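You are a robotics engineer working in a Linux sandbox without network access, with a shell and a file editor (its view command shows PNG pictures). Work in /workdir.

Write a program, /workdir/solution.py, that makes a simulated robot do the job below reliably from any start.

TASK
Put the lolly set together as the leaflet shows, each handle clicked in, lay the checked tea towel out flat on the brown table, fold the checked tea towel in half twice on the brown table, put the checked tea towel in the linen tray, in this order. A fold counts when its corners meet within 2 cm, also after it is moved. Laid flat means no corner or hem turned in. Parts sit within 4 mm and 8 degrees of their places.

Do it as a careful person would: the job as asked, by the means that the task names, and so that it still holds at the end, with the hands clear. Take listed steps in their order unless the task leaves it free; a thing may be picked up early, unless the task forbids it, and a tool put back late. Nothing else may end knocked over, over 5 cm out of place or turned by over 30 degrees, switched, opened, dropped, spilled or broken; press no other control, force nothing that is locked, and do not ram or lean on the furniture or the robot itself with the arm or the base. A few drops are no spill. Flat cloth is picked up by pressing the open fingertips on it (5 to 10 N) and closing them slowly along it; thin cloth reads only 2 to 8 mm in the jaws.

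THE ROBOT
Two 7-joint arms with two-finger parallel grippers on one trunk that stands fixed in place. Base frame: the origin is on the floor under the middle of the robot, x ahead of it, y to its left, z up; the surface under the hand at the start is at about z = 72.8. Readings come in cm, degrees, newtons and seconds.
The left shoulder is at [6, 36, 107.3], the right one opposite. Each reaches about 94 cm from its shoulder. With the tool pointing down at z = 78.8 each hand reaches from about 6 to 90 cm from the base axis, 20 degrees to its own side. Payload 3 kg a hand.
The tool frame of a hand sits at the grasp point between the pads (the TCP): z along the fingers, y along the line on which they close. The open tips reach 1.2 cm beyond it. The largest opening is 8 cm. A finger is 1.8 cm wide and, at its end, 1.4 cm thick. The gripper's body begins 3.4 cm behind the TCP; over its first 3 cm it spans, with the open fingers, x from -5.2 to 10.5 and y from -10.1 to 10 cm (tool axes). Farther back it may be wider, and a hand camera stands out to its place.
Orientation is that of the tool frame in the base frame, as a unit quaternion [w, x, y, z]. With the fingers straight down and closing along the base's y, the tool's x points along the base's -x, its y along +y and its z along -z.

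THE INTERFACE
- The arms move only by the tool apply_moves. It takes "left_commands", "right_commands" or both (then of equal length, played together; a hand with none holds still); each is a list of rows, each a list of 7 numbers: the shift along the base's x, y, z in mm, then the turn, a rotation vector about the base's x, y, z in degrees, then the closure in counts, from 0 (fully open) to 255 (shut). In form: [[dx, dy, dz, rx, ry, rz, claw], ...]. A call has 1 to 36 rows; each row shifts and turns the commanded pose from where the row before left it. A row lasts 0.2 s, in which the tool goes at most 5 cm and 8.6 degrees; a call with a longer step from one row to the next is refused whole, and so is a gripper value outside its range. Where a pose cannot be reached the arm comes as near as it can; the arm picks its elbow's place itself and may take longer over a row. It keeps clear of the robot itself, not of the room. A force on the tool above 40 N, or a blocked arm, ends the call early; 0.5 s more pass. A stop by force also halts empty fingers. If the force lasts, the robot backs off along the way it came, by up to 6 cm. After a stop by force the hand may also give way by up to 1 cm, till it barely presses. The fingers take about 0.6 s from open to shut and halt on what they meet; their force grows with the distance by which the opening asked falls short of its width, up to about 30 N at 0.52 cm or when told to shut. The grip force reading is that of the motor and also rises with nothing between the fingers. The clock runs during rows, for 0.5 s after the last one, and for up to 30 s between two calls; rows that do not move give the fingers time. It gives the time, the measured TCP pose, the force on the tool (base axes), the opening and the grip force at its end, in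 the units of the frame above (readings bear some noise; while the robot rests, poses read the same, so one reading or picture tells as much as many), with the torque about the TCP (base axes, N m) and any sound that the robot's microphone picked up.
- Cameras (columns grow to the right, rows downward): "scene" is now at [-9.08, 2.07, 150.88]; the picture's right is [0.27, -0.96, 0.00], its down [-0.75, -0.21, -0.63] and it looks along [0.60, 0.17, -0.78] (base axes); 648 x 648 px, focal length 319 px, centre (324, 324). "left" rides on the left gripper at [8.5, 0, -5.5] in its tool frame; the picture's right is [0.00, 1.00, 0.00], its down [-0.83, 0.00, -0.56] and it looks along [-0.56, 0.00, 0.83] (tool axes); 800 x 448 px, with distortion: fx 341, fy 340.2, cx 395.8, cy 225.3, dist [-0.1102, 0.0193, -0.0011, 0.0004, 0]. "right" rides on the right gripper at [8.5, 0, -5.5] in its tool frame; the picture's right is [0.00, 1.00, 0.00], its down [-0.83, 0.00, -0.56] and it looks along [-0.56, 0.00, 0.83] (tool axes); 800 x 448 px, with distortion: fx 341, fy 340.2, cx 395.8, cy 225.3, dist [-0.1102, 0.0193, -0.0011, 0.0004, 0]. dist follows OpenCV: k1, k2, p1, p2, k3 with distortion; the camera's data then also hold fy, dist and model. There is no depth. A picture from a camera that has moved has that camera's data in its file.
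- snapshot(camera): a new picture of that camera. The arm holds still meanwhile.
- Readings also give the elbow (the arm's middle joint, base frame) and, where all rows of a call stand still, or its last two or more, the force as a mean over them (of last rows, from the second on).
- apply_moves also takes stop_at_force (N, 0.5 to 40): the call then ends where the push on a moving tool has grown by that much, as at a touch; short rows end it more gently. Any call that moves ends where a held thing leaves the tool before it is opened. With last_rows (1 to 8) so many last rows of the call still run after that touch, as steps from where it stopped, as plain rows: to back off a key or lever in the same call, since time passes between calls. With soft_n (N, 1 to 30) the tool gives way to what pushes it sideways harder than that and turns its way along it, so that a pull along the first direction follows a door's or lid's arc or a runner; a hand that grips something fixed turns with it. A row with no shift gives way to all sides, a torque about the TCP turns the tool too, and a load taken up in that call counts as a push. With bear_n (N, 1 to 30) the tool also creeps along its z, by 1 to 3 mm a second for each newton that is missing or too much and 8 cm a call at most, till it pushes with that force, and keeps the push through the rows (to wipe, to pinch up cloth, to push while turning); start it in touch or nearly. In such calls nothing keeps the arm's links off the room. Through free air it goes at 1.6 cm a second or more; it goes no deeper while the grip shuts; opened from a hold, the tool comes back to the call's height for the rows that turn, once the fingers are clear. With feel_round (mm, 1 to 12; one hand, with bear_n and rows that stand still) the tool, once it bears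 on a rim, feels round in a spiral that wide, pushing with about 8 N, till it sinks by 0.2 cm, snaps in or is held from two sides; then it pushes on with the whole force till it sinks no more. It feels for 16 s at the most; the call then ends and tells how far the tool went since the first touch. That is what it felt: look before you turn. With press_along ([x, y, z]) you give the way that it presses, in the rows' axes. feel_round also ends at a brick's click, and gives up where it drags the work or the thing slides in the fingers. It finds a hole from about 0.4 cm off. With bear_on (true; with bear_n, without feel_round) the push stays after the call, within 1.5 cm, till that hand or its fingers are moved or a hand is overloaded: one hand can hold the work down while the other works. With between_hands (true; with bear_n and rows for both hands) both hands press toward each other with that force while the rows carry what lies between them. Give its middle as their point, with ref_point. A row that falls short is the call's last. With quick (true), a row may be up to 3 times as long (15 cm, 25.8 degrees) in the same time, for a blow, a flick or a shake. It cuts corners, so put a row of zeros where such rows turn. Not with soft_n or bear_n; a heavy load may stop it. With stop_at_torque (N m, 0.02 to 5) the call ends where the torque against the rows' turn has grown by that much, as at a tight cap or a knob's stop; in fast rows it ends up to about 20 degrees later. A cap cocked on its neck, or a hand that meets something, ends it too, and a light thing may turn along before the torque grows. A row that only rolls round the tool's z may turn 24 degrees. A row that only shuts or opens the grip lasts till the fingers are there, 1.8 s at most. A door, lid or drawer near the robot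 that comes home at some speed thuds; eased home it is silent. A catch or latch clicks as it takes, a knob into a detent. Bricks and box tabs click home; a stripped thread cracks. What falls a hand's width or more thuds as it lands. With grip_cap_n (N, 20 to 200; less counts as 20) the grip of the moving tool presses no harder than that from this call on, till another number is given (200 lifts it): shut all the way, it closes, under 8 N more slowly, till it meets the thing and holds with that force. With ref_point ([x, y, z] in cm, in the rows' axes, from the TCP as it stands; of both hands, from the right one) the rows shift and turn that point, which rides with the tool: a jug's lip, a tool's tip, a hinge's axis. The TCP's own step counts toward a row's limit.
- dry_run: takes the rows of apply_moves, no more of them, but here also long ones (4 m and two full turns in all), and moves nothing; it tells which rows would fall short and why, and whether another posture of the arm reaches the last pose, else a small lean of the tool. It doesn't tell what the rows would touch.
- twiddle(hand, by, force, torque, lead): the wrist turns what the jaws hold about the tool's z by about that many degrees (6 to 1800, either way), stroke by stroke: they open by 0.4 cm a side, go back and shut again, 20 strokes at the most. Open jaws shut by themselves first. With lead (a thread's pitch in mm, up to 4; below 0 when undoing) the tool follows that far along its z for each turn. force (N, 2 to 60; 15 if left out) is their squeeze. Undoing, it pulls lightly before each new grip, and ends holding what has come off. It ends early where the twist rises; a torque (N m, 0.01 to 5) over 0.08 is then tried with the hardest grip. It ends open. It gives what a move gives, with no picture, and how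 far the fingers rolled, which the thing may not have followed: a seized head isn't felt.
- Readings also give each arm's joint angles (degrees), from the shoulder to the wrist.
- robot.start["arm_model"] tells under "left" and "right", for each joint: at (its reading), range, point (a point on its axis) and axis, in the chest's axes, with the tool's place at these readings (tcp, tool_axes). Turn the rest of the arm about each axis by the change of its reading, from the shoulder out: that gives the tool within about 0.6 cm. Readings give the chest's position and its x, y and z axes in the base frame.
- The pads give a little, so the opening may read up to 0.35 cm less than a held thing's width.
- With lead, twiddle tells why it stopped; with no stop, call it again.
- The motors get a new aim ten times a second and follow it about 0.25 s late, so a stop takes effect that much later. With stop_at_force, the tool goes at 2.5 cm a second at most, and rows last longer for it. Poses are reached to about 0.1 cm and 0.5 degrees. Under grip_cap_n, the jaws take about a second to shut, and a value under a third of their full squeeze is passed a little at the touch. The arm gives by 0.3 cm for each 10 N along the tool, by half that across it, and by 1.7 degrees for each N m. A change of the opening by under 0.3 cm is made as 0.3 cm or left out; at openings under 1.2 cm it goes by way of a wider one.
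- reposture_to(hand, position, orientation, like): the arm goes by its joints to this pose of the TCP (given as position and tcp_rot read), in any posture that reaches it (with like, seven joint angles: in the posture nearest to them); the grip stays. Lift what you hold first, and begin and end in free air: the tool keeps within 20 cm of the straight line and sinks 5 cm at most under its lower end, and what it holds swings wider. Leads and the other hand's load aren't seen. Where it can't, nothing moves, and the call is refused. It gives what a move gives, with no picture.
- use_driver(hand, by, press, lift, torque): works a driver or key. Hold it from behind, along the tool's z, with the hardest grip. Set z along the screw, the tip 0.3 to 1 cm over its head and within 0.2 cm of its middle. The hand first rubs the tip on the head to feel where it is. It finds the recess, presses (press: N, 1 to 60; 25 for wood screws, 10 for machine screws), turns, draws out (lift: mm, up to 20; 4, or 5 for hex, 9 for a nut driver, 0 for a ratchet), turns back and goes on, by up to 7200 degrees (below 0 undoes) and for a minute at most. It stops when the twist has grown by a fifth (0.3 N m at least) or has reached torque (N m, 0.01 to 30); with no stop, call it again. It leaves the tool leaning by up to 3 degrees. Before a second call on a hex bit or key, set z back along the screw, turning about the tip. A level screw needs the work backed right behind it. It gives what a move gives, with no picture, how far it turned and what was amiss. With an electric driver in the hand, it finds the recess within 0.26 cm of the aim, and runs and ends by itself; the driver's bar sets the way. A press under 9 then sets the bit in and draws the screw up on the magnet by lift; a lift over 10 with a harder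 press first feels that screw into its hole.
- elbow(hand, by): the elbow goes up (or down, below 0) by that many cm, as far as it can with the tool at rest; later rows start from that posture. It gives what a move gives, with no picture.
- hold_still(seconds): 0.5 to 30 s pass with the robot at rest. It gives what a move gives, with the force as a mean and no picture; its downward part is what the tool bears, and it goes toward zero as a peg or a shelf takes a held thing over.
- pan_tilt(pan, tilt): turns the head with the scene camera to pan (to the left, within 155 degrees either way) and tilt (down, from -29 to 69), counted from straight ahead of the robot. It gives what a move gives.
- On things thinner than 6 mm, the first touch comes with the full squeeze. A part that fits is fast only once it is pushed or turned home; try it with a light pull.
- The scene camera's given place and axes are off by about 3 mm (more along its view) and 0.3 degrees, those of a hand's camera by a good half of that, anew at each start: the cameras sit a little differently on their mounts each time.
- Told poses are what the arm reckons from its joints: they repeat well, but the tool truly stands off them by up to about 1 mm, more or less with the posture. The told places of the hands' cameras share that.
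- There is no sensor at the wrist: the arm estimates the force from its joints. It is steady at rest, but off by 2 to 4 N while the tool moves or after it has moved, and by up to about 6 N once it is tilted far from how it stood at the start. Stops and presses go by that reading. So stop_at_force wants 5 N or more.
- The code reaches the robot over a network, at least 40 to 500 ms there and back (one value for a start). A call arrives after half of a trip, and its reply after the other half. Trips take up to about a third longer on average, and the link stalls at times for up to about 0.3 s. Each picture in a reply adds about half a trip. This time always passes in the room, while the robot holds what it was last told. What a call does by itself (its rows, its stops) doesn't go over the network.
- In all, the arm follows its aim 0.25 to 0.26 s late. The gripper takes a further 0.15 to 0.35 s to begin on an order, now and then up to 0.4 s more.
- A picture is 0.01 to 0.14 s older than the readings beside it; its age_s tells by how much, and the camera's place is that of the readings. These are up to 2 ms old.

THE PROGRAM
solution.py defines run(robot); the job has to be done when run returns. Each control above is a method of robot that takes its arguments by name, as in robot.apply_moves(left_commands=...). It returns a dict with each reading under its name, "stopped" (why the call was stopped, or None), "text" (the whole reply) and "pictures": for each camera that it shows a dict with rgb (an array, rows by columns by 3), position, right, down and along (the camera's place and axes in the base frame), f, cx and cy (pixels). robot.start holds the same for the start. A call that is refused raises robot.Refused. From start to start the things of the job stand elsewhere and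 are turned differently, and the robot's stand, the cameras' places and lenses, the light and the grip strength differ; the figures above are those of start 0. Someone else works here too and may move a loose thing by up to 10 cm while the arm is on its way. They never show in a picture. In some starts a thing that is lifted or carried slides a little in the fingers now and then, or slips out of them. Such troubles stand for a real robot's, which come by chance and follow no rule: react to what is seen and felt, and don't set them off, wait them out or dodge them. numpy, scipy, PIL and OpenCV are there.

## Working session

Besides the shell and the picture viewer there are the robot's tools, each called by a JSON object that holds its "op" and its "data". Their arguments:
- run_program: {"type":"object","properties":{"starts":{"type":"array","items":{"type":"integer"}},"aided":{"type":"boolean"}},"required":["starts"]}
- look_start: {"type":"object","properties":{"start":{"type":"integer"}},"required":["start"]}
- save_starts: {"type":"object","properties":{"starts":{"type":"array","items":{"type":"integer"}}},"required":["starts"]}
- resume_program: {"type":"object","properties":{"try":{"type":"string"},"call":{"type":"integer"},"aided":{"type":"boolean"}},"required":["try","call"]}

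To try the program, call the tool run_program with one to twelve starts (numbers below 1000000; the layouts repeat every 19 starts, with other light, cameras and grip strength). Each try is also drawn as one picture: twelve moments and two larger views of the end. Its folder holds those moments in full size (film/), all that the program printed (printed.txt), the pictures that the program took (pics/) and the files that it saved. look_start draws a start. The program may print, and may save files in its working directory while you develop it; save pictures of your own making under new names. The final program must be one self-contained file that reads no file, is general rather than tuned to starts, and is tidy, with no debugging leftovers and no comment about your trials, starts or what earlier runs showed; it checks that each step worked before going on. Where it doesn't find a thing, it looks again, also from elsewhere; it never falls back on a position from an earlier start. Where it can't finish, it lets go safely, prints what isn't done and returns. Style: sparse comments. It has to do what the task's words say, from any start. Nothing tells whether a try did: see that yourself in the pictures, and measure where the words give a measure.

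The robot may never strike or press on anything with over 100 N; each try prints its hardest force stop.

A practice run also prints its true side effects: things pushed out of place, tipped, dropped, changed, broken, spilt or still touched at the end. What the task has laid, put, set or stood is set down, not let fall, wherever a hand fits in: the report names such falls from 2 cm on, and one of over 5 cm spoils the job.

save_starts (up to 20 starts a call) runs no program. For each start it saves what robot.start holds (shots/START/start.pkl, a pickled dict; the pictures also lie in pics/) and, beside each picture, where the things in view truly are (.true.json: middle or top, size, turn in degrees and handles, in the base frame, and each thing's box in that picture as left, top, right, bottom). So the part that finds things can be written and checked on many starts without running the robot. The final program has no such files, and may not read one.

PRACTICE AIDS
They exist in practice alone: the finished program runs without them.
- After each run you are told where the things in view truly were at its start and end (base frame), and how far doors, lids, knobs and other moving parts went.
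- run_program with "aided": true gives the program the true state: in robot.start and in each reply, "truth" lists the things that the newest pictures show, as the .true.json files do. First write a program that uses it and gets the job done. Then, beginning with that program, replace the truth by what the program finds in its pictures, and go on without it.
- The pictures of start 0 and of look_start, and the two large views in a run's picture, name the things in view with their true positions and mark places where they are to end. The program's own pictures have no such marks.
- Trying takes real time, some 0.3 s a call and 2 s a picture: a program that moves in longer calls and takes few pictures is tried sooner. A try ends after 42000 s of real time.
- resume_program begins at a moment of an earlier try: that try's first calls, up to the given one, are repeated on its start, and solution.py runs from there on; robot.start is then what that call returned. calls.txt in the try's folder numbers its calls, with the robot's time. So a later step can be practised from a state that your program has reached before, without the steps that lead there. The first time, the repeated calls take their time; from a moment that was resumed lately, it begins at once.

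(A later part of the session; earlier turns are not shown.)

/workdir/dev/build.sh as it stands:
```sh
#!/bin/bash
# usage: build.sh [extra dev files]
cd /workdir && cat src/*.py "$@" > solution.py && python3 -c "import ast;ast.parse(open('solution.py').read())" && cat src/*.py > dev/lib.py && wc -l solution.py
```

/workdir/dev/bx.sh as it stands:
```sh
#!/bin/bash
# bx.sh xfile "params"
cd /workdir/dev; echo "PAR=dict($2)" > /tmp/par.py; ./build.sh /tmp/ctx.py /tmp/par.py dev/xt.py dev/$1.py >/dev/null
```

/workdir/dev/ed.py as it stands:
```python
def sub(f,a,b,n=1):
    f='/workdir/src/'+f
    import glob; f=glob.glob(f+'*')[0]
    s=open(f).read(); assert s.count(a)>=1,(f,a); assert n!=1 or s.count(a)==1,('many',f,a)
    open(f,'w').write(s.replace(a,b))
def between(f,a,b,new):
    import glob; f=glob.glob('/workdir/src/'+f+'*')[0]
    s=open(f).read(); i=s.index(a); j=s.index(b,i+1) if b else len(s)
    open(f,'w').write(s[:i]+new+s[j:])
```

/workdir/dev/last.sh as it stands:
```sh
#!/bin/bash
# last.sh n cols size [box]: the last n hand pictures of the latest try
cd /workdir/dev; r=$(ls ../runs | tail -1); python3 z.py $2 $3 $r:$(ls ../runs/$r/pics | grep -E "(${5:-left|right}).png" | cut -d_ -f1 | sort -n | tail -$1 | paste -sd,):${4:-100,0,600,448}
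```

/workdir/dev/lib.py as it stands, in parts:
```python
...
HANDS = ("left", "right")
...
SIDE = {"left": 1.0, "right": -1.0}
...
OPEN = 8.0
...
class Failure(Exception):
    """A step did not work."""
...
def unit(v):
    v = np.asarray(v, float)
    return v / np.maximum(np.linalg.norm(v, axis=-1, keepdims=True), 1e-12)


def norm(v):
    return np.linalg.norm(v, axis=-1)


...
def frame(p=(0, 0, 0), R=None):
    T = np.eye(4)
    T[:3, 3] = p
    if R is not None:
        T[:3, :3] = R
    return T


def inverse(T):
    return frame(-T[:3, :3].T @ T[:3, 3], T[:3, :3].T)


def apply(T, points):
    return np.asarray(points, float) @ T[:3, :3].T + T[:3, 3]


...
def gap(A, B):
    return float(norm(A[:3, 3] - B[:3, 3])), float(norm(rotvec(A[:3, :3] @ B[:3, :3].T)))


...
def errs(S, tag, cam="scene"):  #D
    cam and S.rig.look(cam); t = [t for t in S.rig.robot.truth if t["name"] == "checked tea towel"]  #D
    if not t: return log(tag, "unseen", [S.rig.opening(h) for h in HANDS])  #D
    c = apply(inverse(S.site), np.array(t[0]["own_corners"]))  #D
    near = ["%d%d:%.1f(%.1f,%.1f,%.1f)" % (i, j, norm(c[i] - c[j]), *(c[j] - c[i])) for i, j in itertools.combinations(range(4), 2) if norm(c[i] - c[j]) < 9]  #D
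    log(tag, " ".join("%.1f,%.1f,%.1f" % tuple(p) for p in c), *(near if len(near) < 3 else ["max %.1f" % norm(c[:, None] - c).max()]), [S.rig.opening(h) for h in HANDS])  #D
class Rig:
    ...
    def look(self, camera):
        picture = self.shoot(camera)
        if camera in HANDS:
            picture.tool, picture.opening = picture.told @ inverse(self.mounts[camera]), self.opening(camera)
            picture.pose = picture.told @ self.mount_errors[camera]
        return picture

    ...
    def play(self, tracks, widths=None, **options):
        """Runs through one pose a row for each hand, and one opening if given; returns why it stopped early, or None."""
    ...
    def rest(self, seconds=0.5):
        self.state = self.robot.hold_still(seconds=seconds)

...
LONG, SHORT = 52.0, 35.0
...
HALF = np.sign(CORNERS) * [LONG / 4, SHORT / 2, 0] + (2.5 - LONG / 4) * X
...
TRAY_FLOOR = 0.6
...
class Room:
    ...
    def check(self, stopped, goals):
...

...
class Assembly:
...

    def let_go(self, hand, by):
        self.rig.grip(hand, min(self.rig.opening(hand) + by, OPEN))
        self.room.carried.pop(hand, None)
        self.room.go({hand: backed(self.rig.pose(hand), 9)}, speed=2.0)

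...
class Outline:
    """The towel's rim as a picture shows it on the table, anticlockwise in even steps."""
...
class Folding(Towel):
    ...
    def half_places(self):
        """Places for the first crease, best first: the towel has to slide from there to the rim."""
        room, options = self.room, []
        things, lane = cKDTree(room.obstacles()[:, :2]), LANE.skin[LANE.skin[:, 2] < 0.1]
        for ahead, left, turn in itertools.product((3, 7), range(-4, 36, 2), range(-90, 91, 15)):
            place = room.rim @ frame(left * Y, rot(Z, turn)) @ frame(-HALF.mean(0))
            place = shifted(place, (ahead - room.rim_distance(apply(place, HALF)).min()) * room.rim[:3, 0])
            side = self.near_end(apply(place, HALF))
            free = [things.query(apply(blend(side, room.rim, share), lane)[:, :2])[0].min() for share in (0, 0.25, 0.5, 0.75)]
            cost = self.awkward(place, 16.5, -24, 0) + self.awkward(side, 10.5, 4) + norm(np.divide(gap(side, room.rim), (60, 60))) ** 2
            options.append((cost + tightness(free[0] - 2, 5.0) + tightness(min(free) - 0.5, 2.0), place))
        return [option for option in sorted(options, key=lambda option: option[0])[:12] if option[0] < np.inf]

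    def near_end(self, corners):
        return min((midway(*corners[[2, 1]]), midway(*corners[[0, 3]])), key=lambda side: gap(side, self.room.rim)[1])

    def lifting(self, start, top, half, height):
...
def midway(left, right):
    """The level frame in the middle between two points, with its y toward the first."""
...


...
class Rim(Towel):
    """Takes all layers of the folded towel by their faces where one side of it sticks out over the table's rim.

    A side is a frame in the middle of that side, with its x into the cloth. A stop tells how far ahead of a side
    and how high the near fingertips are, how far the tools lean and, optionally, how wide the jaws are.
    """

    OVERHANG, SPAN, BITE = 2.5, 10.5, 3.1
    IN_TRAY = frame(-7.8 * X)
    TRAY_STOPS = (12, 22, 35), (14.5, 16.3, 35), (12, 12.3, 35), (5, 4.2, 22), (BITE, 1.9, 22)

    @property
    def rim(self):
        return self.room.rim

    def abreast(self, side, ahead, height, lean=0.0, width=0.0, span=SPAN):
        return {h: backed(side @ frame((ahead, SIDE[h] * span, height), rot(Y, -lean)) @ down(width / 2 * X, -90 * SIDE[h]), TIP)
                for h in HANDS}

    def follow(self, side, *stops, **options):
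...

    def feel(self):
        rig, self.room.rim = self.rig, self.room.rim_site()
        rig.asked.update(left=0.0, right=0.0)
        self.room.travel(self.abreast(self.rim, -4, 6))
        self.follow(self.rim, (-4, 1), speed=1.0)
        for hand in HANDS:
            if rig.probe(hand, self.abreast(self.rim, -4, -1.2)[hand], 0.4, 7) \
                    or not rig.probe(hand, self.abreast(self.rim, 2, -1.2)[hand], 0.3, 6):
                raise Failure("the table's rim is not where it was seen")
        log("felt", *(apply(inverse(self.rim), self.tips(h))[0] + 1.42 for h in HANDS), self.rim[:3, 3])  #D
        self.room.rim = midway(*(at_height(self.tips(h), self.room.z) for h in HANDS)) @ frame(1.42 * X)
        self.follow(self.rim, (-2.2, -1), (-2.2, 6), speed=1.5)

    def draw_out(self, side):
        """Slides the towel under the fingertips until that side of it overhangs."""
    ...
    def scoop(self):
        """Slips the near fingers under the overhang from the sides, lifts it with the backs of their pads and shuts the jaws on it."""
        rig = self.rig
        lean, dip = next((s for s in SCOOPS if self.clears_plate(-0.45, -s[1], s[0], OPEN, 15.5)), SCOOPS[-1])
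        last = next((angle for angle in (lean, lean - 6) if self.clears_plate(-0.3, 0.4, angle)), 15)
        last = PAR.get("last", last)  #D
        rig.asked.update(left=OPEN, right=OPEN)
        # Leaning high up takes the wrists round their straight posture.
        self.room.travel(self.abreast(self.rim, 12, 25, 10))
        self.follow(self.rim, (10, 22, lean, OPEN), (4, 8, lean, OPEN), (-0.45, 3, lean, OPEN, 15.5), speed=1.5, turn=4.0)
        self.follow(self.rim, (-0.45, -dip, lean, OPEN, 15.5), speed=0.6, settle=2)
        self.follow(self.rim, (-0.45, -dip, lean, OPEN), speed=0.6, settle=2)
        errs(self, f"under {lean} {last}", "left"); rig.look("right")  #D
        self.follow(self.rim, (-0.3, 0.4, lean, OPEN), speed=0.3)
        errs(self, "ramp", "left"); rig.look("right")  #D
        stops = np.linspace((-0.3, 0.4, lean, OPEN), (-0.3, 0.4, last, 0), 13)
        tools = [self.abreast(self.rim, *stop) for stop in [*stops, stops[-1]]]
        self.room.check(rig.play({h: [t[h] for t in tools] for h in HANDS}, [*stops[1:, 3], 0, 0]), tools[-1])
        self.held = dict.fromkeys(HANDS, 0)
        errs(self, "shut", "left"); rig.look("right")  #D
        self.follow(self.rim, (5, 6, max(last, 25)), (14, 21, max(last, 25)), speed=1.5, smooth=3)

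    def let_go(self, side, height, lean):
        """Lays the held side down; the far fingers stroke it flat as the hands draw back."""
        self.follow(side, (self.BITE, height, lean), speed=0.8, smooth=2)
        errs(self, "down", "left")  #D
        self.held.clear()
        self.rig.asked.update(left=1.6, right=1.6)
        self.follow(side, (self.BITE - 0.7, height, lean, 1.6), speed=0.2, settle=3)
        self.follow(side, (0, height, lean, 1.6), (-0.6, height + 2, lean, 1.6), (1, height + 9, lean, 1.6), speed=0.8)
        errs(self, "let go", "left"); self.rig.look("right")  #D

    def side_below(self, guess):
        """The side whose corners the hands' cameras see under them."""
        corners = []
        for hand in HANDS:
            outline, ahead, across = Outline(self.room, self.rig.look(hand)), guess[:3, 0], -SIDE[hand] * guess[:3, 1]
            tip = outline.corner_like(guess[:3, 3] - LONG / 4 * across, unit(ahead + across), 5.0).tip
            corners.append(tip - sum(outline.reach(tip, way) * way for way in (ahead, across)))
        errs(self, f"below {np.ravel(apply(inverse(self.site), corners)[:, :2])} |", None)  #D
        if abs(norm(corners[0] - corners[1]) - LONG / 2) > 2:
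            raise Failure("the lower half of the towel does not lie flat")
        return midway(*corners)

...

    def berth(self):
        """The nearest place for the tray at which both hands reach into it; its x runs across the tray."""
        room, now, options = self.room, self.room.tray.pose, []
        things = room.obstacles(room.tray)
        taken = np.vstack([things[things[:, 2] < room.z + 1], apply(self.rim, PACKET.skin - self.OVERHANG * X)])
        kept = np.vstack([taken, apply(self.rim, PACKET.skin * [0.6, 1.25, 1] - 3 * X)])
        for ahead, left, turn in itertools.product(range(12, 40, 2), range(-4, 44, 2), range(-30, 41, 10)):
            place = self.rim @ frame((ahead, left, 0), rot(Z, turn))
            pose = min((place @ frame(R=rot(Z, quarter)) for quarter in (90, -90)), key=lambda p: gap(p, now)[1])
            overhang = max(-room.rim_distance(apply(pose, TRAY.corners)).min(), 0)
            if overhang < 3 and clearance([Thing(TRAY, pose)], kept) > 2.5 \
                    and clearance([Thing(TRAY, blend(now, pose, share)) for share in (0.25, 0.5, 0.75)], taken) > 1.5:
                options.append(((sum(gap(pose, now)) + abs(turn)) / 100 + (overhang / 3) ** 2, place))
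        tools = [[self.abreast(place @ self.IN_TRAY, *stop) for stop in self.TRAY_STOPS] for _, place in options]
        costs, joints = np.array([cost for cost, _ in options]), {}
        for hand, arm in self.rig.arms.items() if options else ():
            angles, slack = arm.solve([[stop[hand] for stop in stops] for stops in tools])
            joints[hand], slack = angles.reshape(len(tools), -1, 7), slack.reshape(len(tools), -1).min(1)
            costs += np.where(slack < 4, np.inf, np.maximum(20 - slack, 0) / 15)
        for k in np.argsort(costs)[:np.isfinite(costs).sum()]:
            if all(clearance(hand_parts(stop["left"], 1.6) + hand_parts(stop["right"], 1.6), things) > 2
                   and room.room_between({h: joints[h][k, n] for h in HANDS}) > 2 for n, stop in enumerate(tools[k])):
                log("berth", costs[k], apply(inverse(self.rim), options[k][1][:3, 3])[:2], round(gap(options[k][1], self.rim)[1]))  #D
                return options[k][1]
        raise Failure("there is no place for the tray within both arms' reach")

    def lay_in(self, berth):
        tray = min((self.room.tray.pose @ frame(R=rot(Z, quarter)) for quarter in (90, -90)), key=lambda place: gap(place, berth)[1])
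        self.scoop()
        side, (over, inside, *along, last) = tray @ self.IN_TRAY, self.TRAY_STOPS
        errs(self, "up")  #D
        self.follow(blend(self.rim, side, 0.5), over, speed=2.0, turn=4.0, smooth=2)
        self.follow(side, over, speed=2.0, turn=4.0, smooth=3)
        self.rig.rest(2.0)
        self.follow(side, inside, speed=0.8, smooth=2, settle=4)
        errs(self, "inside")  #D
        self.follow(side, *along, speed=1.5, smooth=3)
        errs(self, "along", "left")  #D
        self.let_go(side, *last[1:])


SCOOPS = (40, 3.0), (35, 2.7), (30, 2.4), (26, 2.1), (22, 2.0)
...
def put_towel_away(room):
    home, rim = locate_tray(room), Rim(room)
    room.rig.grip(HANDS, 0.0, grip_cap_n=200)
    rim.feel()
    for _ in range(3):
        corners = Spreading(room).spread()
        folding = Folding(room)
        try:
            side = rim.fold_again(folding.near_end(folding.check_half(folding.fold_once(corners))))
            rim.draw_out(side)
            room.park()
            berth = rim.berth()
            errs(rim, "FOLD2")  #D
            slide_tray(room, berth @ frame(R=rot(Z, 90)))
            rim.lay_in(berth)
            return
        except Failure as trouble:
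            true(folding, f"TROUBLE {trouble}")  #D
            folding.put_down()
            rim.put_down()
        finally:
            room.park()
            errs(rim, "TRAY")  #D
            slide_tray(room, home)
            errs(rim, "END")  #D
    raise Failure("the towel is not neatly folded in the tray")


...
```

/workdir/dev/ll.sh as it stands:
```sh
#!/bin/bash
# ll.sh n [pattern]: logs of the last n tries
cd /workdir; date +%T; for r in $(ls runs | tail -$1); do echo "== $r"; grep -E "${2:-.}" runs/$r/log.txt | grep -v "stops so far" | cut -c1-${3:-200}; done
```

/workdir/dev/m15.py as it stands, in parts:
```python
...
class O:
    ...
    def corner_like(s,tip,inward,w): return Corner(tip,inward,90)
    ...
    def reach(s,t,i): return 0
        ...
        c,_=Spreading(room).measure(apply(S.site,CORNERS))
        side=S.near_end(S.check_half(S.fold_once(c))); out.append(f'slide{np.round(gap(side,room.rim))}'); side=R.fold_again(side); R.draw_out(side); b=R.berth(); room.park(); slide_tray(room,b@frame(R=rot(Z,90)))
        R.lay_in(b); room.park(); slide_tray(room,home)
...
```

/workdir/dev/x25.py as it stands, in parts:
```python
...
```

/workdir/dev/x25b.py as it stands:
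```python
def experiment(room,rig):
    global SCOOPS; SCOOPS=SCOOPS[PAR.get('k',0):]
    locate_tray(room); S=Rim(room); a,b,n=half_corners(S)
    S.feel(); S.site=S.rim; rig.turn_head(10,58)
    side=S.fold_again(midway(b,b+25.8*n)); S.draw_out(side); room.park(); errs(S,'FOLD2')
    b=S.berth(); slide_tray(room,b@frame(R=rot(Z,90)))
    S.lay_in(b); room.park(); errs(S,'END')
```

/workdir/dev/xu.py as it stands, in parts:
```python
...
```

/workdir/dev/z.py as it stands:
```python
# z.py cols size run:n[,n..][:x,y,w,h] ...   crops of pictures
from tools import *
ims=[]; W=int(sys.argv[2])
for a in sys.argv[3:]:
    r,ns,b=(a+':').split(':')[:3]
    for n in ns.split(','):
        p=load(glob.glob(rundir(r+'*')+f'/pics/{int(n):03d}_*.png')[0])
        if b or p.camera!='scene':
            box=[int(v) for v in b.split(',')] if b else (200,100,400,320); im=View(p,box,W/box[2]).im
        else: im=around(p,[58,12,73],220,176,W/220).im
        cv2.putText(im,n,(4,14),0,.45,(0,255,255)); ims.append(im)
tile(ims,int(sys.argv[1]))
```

```bash
cd /workdir/dev; ./ll.sh 1; ./last.sh 8 4 400 100,0,600,448 "left|right|scene"
```

```text
11:05:43
== 084_start13
[6 1135s 6r] tray shares [0.   0.94]
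[6 1135s 6r] tray [48.91 42.14 73.14] -83.69 [(None, -174.0)]
[7 1135s 8r] start 13.4,22.5,0.2 -19.2,8.5,0.1 -19.6,7.7,0.2 13.3,21.9,-0.0 0.52 tcp
[16 1155s 18r] felt -0.55 -0.38 [39.99  2.63 73.14]
[21 1161s 23r] below [  6.5    9.34  17.4  -13.32] | 39.1,24.9,0.2 7.1,9.5,0.1 6.8,8.7,0.2 39.0,24.3,-0.0 03:0.6(-0.1,-0.6,-0.2) 12:0.8(-0.3,-0.8,0.1) [0.0, 0.0]
[29 1182s 68r] at rim 33.5,12.8,0.2 -1.9,12.5,-0.1 -2.5,11.8,-0.3 33.3,12.3,-0.0 03:0.6(-0.3,-0.5,-0.2) 12:0.9(-0.6,-0.6,-0.2) [0.0, 0.0]
[34 1196s 77r] under 40 40 33.5,12.8,0.2 -1.9,12.5,-0.1 -2.5,11.8,-0.3 33.3,12.3,-0.0 03:0.6(-0.3,-0.5,-0.2) 12:0.9(-0.6,-0.6,-0.2) [8.01, 8.01]
[37 1200s 87r] ramp 33.5,12.8,0.2 -1.4,12.1,2.1 -1.9,11.4,2.5 33.3,12.3,-0.0 03:0.6(-0.3,-0.5,-0.2) 12:0.9(-0.5,-0.7,0.4) [8.01, 8.01]
[40 1204s 99r] shut 32.6,12.8,0.1 -1.8,11.8,2.6 -2.1,11.3,2.7 32.6,12.3,-0.0 03:0.5(-0.1,-0.5,-0.1) 12:0.6(-0.3,-0.6,0.1) [0.29, 0.29]
[49 1227s 176r] below [  3.13  12.67   2.57 -13.35] | 3.3,12.7,-0.0 11.5,11.8,12.3 11.3,11.4,12.5 3.1,12.1,0.3 03:0.7(-0.2,-0.6,0.3) 12:0.5(-0.2,-0.5,0.2) [0.29, 0.29]
[52 1231s 191r] below [  3.18  12.73   2.91 -13.12] | 3.3,12.7,-0.0 6.3,11.4,6.8 6.1,10.8,7.0 3.1,12.1,0.3 max 7.8 [0.29, 0.29]
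[54 1234s 199r] down 3.9,12.8,0.1 5.3,11.7,3.9 5.1,11.2,4.1 3.9,12.2,0.6 max 4.5 [0.29, 0.29]
[57 1240s 213r] let go 3.8,12.9,-0.0 3.2,12.0,0.6 2.7,11.5,0.7 3.8,12.3,0.1 max 1.9 [1.59, 1.59]
[61 1242s 217r] below [  2.57  12.89   2.56 -13.12] | 3.8,12.9,-0.0 3.2,12.0,0.6 2.7,11.5,0.7 3.8,12.3,0.1 max 1.9 [0.0, 0.0]
[69 1260s 271r] at rim -1.1,12.9,-0.0 -1.8,12.0,0.6 -2.3,11.6,0.7 -1.3,12.3,0.1 max 1.9 [0.0, 0.0]
[71 1265s 274r] FOLD2 -1.1,12.9,-0.0 -1.8,12.0,0.6 -2.3,11.6,0.7 -1.3,12.3,0.1 max 1.9 [0.0, 0.0]
[71 1265s 276r] berth 1.43 [20. 34.] 10
[74 1276s 284r] wall [ 0.  11.2  3.2] 0.6 25.8
[75 1279s 287r] slid [ 0.7 -0.7  0.3] 0.6 None
[80 1287s 292r] tray shares [0.95 0.95]
[80 1287s 292r] tray [55.73 38.46 73.08] -73.28 [(None, -163.0)]
[85 1303s 303r] under 40 40 -1.1,12.9,-0.0 -1.8,12.0,0.6 -2.3,11.6,0.7 -1.3,12.3,0.1 max 1.9 [8.01, 8.01]
[88 1306s 314r] ramp -0.8,12.8,1.5 -1.2,11.9,2.6 -1.6,11.3,2.9 -0.8,12.2,1.8 max 2.2 [8.01, 8.01]
[91 1310s 329r] shut -1.2,12.7,1.4 -1.7,11.6,2.8 -1.9,11.2,2.9 -1.2,12.1,1.6 max 2.2 [0.65, 0.49]
[94 1316s 351r] up 13.3,12.7,21.7 12.5,11.6,23.0 12.3,11.2,23.1 13.2,12.1,22.0 max 2.3 [0.44, 0.44]
[99 1328s 391r] inside 23.8,47.5,17.2 23.3,46.3,18.5 23.2,45.9,18.6 23.8,46.9,17.4 max 2.2 [0.44, 0.44]
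[101 1332s 407r] along 14.6,45.8,5.2 14.5,44.7,6.6 14.4,44.2,6.8 14.7,45.2,5.3 max 2.3 [0.44, 0.44]
[103 1334s 416r] down 12.8,45.5,3.2 12.7,44.4,4.6 12.7,44.0,4.7 13.0,44.9,3.2 max 2.1 [0.49, 0.44]
[106 1342s 445r] let go 9.4,44.3,1.3 8.6,43.5,1.8 8.3,43.0,1.8 9.6,44.1,1.6 max 1.7 [1.61, 1.64]
[109 1348s 449r] END 9.4,44.3,1.3 8.6,43.5,1.8 8.3,43.0,1.8 9.6,44.1,1.6 max 1.7 [1.61, 1.64]
```

View /workdir/dev/a.png

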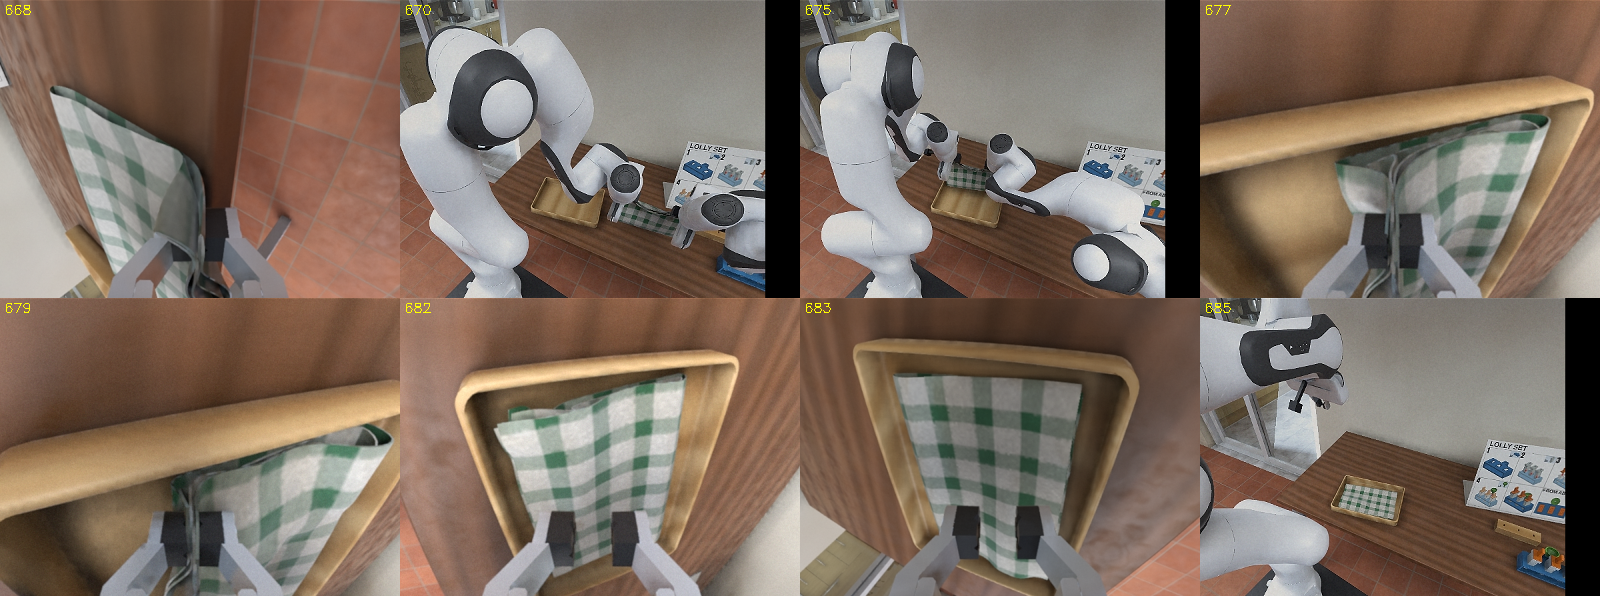

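```bash
cd /workdir/dev; ls ../runs/084*/pics | grep png | head -24 | tr '\n' ' '; python3 z.py 3 520 084:$(ls ../runs/084*/pics | grep -E "(left|right).png" | cut -d_ -f1 | sed -n '2p;3p;4p;11p;12p;14p' | paste -sd,):0,0,800,448
```

```text
574_scene.png 575_scene.png 576_left.png 580_scene.png 581_scene.png 582_scene.png 594_left.png 595_right.png 603_left.png 608_left.png 609_right.png 612_left.png 613_right.png 615_left.png 616_right.png 623_left.png 624_right.png 626_left.png 627_right.png 629_left.png 632_left.png 633_right.png 635_left.png 636_right.png 
```

View /workdir/dev/a.png

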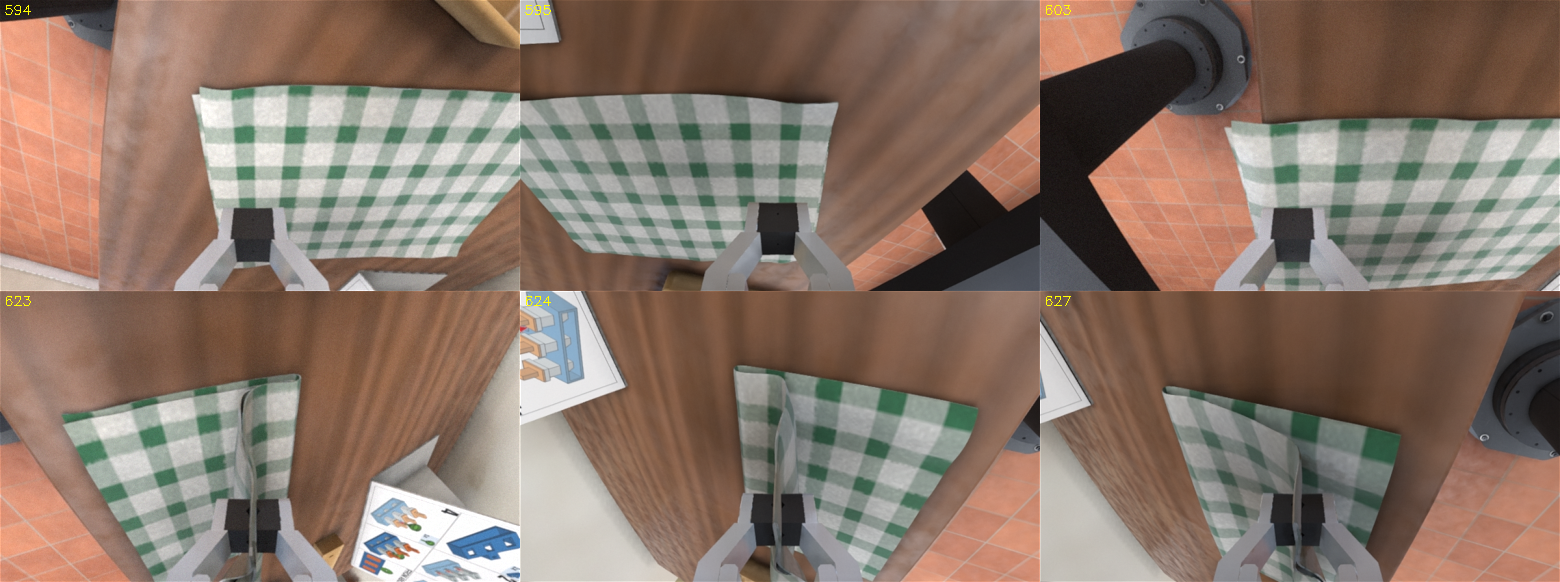

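```bash
cd /workdir/dev; cat > e.py <<'E'
from ed import *
between('35','    def side_below','    def berth','''    def side_below(self, guess, outward=0.0):
        """The side whose corners the hands' cameras see under them, measured from the towel's own corners."""
        corners = {}
        for hand in HANDS:
            outline, ahead, across = Outline(self.room, self.rig.look(hand)), guess[:3, 0], -SIDE[hand] * guess[:3, 1]
            tip = outline.corner_like(guess[:3, 3] - LONG / 4 * across, unit(ahead + across), 5.0).tip
            corners[hand] = tip - sum(outline.reach(tip, way) * way for way in (ahead, across))
        errs(self, f"below {np.ravel(apply(inverse(self.site), [*corners.values()])[:, :2])} |", None)  #D
        if abs(norm(corners["left"] - corners["right"]) - LONG / 2) > 2.5:
            raise Failure("a side of the folded towel does not lie straight")
        return frame(corners[self.hems], midway(*corners.values())[:3, :3]) @ frame((outward - LONG / 4) * SIDE[self.hems] * Y)

    def fold_again(self, side, hems):
        """Hangs the towel from one end, draws its lower half onto the table and lays the upper half back over it."""
        self.hems = hems
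        self.draw_out(side)
        self.scoop()
        self.follow(self.rim, (10, SHORT), (-4, SHORT), speed=2.0, turn=4.0, smooth=3)
        self.rig.rest(2.0)
        self.follow(self.rim, (-4, SHORT - 7), speed=1.5, smooth=2)
        self.follow(self.rim, (27.5, 15.3, 20), speed=2.0, smooth=4)
        self.follow(self.rim, (20.5, 15, 25), (14.5, 10.5, 25), speed=1.4, smooth=4)
        side = self.side_below(self.rim @ frame(3.5 * X), 0.3)
        self.follow(side, (7.5, 7.6, 25), (5.5, 4.5, 25), speed=0.8, smooth=2)
        side = self.side_below(side, 0.3)
        self.let_go(side, 1.6, 25)
        return side

''')
sub('35','2.5, 10.5, 3.1','2.5, 10.5, 3.6')
sub('35','(5, 4.2, 22)','(5.5, 4.2, 22)')
sub('35','IN_TRAY = frame(-7.8 * X)','IN_TRAY = frame(-8.0 * X)\n    hems = "left"')
sub('34','''        return min((midway(*corners[[2, 1]]), midway(*corners[[0, 3]])), key=lambda side: gap(side, self.room.rim)[1])
''','''        """The end of the folded towel that faces the rim, and the hand on the side of its hems."""
        ends = (midway(*corners[[2, 1]]), "left"), (midway(*corners[[0, 3]]), "right")
        return min(ends, key=lambda end: gap(end[0], self.room.rim)[1])
''')
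sub('34','side = self.near_end(apply(place, HALF))','side = self.near_end(apply(place, HALF))[0]')
sub('90','rim.fold_again(folding.near_end','rim.fold_again(*folding.near_end')
E
python3 e.py; sed -i 's/midway(b,b+25.8\*n))/midway(b,b+25.8*n),"left")/' x25b.py; sed -i 's/side=S.near_end/side,hm=S.near_end/; s/R.fold_again(side)/R.fold_again(side,hm)/' m15.py; cat xu.py x25b.py > x25.py; ./bx.sh x25 "k=3,last=15,limit=1500"
```

```text
(no output)
```

{"op": "resume_program", "data": {"try": "074_start13", "call": 512, "aided": true}}

```text
start 13: the program ran to its end; ended at 1344 s after 109 calls; force stops 0; side effects: none; picture: runs/085_start13/film.png
truly, at the start (base frame, cm): lolly stand middle [63.2, -24.7, 75.1], turned -84.0 degrees; filling funnel middle [46.2, -9.8, 75.7], turned -95.0 degrees; lolly mould middle [55.9, -9.8, 76.6], turned -90.0 degrees; lolly mould middle [51.9, -18.6, 76.6], turned -96.0 degrees; lolly mould middle [50.9, -37.4, 76.6], turned -78.0 degrees; lolly handle middle [54.1, 0.1, 74.6], turned 65.0 degrees; lolly handle middle [62.6, -42.0, 74.6], turned 114.0 degrees; lolly handle middle [68.7, -7.9, 74.6], turned 146.0 degrees; checked tea towel middle [65.1, 17.1, 75.1], its own corners [[56.9, 12.7, 73.1], [64.3, 4.2, 74.3], [75.3, 28.1, 73.1], [60.7, 28.8, 73.2]], 25% lying open; brown table top [74.2, 15.3, 73.0], turned -84.0 degrees; tray top [60.6, 60.0, 73.6], turned -95.0 degrees; drying block middle [75.0, -23.3, 74.5], turned -84.0 degrees; lolly set leaflet middle [95.6, -16.6, 86.2], turned -72.0 degrees
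truly, at the end (base frame, cm): lolly stand middle [62.9, -34.7, 75.1], turned -84.0 degrees; filling funnel middle [66.6, -34.2, 77.3], turned -95.0 degrees; lolly mould middle [62.0, -40.4, 77.4], turned -84.0 degrees; lolly mould middle [60.6, -29.2, 77.4], turned -84.0 degrees; lolly mould middle [61.3, -34.8, 77.4], turned -84.0 degrees; lolly handle middle [60.6, -29.2, 80.3], turned 96.0 degrees; lolly handle middle [62.0, -40.4, 80.3], turned 96.0 degrees; lolly handle middle [61.3, -34.8, 80.3], turned 96.0 degrees; checked tea towel middle [69.0, -8.6, 74.5], its own corners [[68.9, 6.6, 73.4], [70.9, 4.6, 73.1], [71.7, 5.6, 73.1], [71.9, 5.5, 73.1]], 19% lying open; brown table top [74.2, 15.3, 73.0], turned -84.0 degrees; tray top [55.8, 37.9, 73.6], turned -164.0 degrees
```

```bash
cd /workdir/dev; ./ll.sh 1 "at rim|under|ramp|shut|below|down|let go|FOLD|END|File" 170; ./last.sh 12 4 400 100,0,600,448 "left|right"
```

```text
11:15:09
== 085_start13
[21 1161s 24r] below [  6.5    9.32  17.44 -13.42] | 39.1,24.9,0.2 7.1,9.5,0.1 6.8,8.7,0.2 39.0,24.3,-0.0 03:0.6(-0.1,-0.6,-0.2) 12:0.8(-0.3,-0.8,0.1) [0.0, 0.0]
[29 1182s 69r] at rim 33.5,13.1,0.2 -1.9,12.8,-0.0 -2.5,12.2,-0.3 33.3,12.6,-0.0 03:0.6(-0.3,-0.5,-0.2) 12:0.9(-0.6,-0.6,-0.3) [0.0, 0.0]
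[34 1195s 80r] under 26 15 33.5,13.1,0.2 -1.9,12.8,-0.0 -2.6,12.2,-0.1 33.3,12.6,-0.0 03:0.6(-0.3,-0.5,-0.2) 12:0.9(-0.7,-0.6,-0.1) [8.01, 8.01]
[37 1198s 92r] ramp 33.5,13.1,0.2 -1.2,12.2,2.8 -1.5,11.7,3.2 33.3,12.6,-0.0 03:0.6(-0.3,-0.5,-0.2) 12:0.8(-0.4,-0.6,0.4) [8.01, 8.01]
[40 1202s 106r] shut 32.2,12.9,0.1 -0.8,12.1,3.7 -1.0,11.5,3.6 32.2,12.4,-0.0 03:0.5(-0.1,-0.5,-0.1) 12:0.6(-0.3,-0.6,-0.1) [0.29, 0.29]
[49 1225s 185r] below [  4.54  13.44   3.78 -12.39] | 5.1,13.4,-0.0 13.4,12.1,13.6 13.1,11.5,13.5 4.5,12.5,0.3 03:1.2(-0.6,-0.9,0.3) 12:0.6(-0.3,-0.6,-0.1) [0.29, 0.29]
[52 1229s 200r] below [  4.6   13.66   4.09 -12.34] | 5.1,13.4,-0.0 8.9,12.6,7.5 8.7,12.1,7.4 4.5,12.5,0.3 max 8.5 [0.29, 0.29]
[54 1232s 209r] down 5.0,13.5,-0.0 7.1,12.9,4.6 6.8,12.3,4.4 4.4,12.5,0.3 max 5.1 [0.29, 0.29]
[57 1238s 223r] let go 4.9,13.5,-0.0 5.2,13.4,0.6 4.8,13.1,0.7 4.4,12.5,0.2 max 1.3 [1.59, 1.59]
[61 1240s 226r] below [  4.38  13.5    3.95 -12.35] | 4.9,13.5,-0.0 5.2,13.4,0.6 4.8,13.1,0.7 4.4,12.5,0.2 max 1.3 [0.0, 0.0]
[69 1258s 287r] at rim -1.8,12.9,-0.7 -1.6,12.9,0.3 -2.0,12.5,0.4 -2.4,12.0,-0.0 max 1.3 [0.0, 0.0]
[71 1263s 290r] FOLD2 -1.8,12.9,-0.7 -1.6,12.9,0.3 -2.0,12.5,0.4 -2.4,12.0,-0.0 max 1.3 [0.0, 0.0]
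[85 1299s 325r] under 26 15 -1.2,9.5,-0.4 -1.5,12.6,1.6 -1.9,12.2,1.9 -2.2,11.6,1.3 max 3.7 [8.01, 8.01]
[88 1302s 335r] ramp -0.9,9.4,2.1 -0.5,11.9,4.2 -0.9,11.4,4.4 -1.3,10.8,3.9 max 3.3 [8.01, 8.01]
[91 1307s 353r] shut -1.1,10.4,3.0 0.1,12.0,4.4 -0.9,11.5,4.1 -1.3,10.9,4.1 max 2.4 [0.7, 0.83]
[103 1330s 442r] down 12.9,43.2,4.2 13.2,44.9,5.7 12.4,44.3,5.2 12.4,43.6,5.3 max 2.3 [0.52, 0.47]
[106 1337s 469r] let go 7.6,42.0,1.3 8.1,42.7,1.7 8.0,42.5,1.7 7.6,41.9,2.1 max 1.0 [1.64, 1.56]
[109 1344s 484r] END 29.6,0.7,0.3 31.4,-1.5,-0.0 32.3,-0.6,-0.0 32.5,-0.7,-0.0 max 3.2 [1.64, 1.56]
```

View /workdir/dev/a.png

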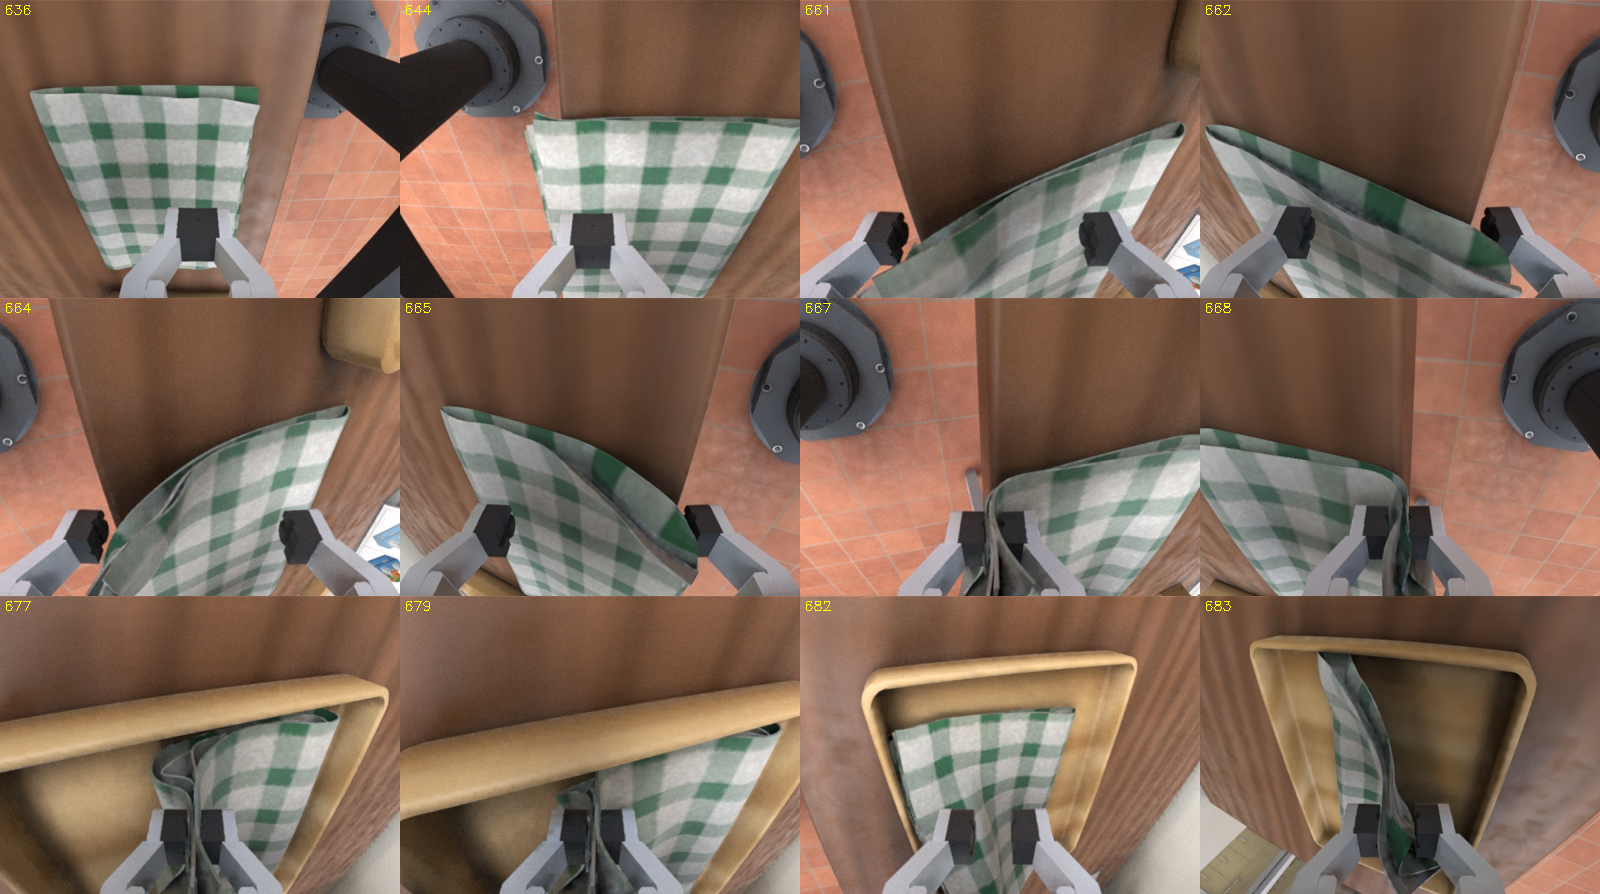

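```bash
cd /workdir/dev; cat > e.py <<'E'
from ed import *
between('35','    def let_go','    def side_below','''    def let_go(self, side, height, lean):
        """Lays the held side down and draws the near fingers out from under it."""
        self.follow(side, (self.BITE, height, lean), speed=0.8, smooth=2)
        errs(self, "down", "left")  #D
        self.held.clear()
        self.work_jaws(side, (self.BITE, height, lean, 0), (self.BITE - 0.5, height, lean, 4), 6)
        self.follow(side, (0, height, lean, 4), (-0.6, height + 2, lean, 4), (1, height + 10, 10, 4), speed=0.7)
        errs(self, "let go", None)  #D

    def check_packet(self, side, floor=0.0):
        """A layer that sticks out makes the folded towel longer or wider than a quarter."""
        hems = [apply(inverse(side), Outline(self.room, self.rig.look(hand), floor + 0.5).hems) for hand in HANDS]
        lengths = np.array([np.ptp(points[SIDE[hand] * points[:, 1] > 7, 0]) for hand, points in zip(HANDS, hems)])
        width = hems[0][:, 1].max() - hems[1][:, 1].min()
        errs(self, f"PACKET {lengths} {width:.1f} |", None)  #D
        if np.abs(lengths - SHORT / 2).max() > 2 or abs(width - LONG / 2) > 2:
            raise Failure("the second fold is askew")

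''')
sub('35','''        stops = np.linspace((-0.3, 0.4, lean, OPEN), (-0.3, 0.4, last, 0), 13)
        tools = [self.abreast(self.rim, *stop) for stop in [*stops, stops[-1]]]
        self.room.check(rig.play({h: [t[h] for t in tools] for h in HANDS}, [*stops[1:, 3], 0, 0]), tools[-1])
''','''        self.work_jaws(self.rim, (-0.3, 0.4, lean, OPEN), (-0.3, 0.4, last, 0), 12)
''')
sub('35','''    def feel(self):''','''    def work_jaws(self, side, first, last, rows):
        """Goes evenly from one stop to the next, opening included; the jaws are told a row ahead, as they begin late."""
        stops = np.linspace(first, last, rows + 1)
        tools = [self.abreast(side, *stop) for stop in [*stops, last]]
        self.room.check(self.rig.play({h: [t[h] for t in tools] for h in HANDS}, [*stops[1:, 3], last[3], last[3]]), tools[-1])

    def feel(self):''')
sub('35','''        self.let_go(side, 1.6, 25)
''','''        self.let_go(side, 1.6, 25)
        self.check_packet(side)
''')
sub('35','''        self.let_go(side, *last[1:])
''','''        self.let_go(side, *last[1:])
        self.check_packet(side, TRAY_FLOOR)
''')
sub('35','''        errs(self, "ramp", "left"); rig.look("right")  #D
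''','')
sub('35','''        errs(self, "up")  #D
''','')
sub('35','''        errs(self, "along", "left")  #D
''','')
sub('35','errs(self, "inside")','errs(self, "inside", "left")')
E
python3 e.py; ./build.sh; python3 m15.py 13 | cut -c1-200
```

```text
2637 solution.py
Traceback (most recent call last):
  File "/workdir/dev/m15.py", line 40, in <module>
    side,hm=S.near_end(S.check_half(S.fold_once(c))); out.append(f'slide{np.round(gap(side,room.rim))}'); side=R.fold_again(side,hm); R.draw_out(side); b=R.berth(); room.park(); slide_tray(room,b@frame(R=rot(Z,90)))
                                                                                                               ~~~~~~~~~~~~^^^^^^^^^
  File "/workdir/dev/lib.py", line 2495, in fold_again
    self.check_packet(side)
    ~~~~~~~~~~~~~~~~~^^^^^^
  File "/workdir/dev/lib.py", line 2462, in check_packet
    hems = [apply(inverse(side), Outline(self.room, self.rig.look(hand), floor + 0.5).hems) for hand in HANDS]
                                 ^^^^^^^^^^^^^^^^^^^^^^^^^^^^^^^^^^^^^^^^^^^^^^^^^^^^^^^^^
AttributeError: 'O' object has no attribute 'hems'
```

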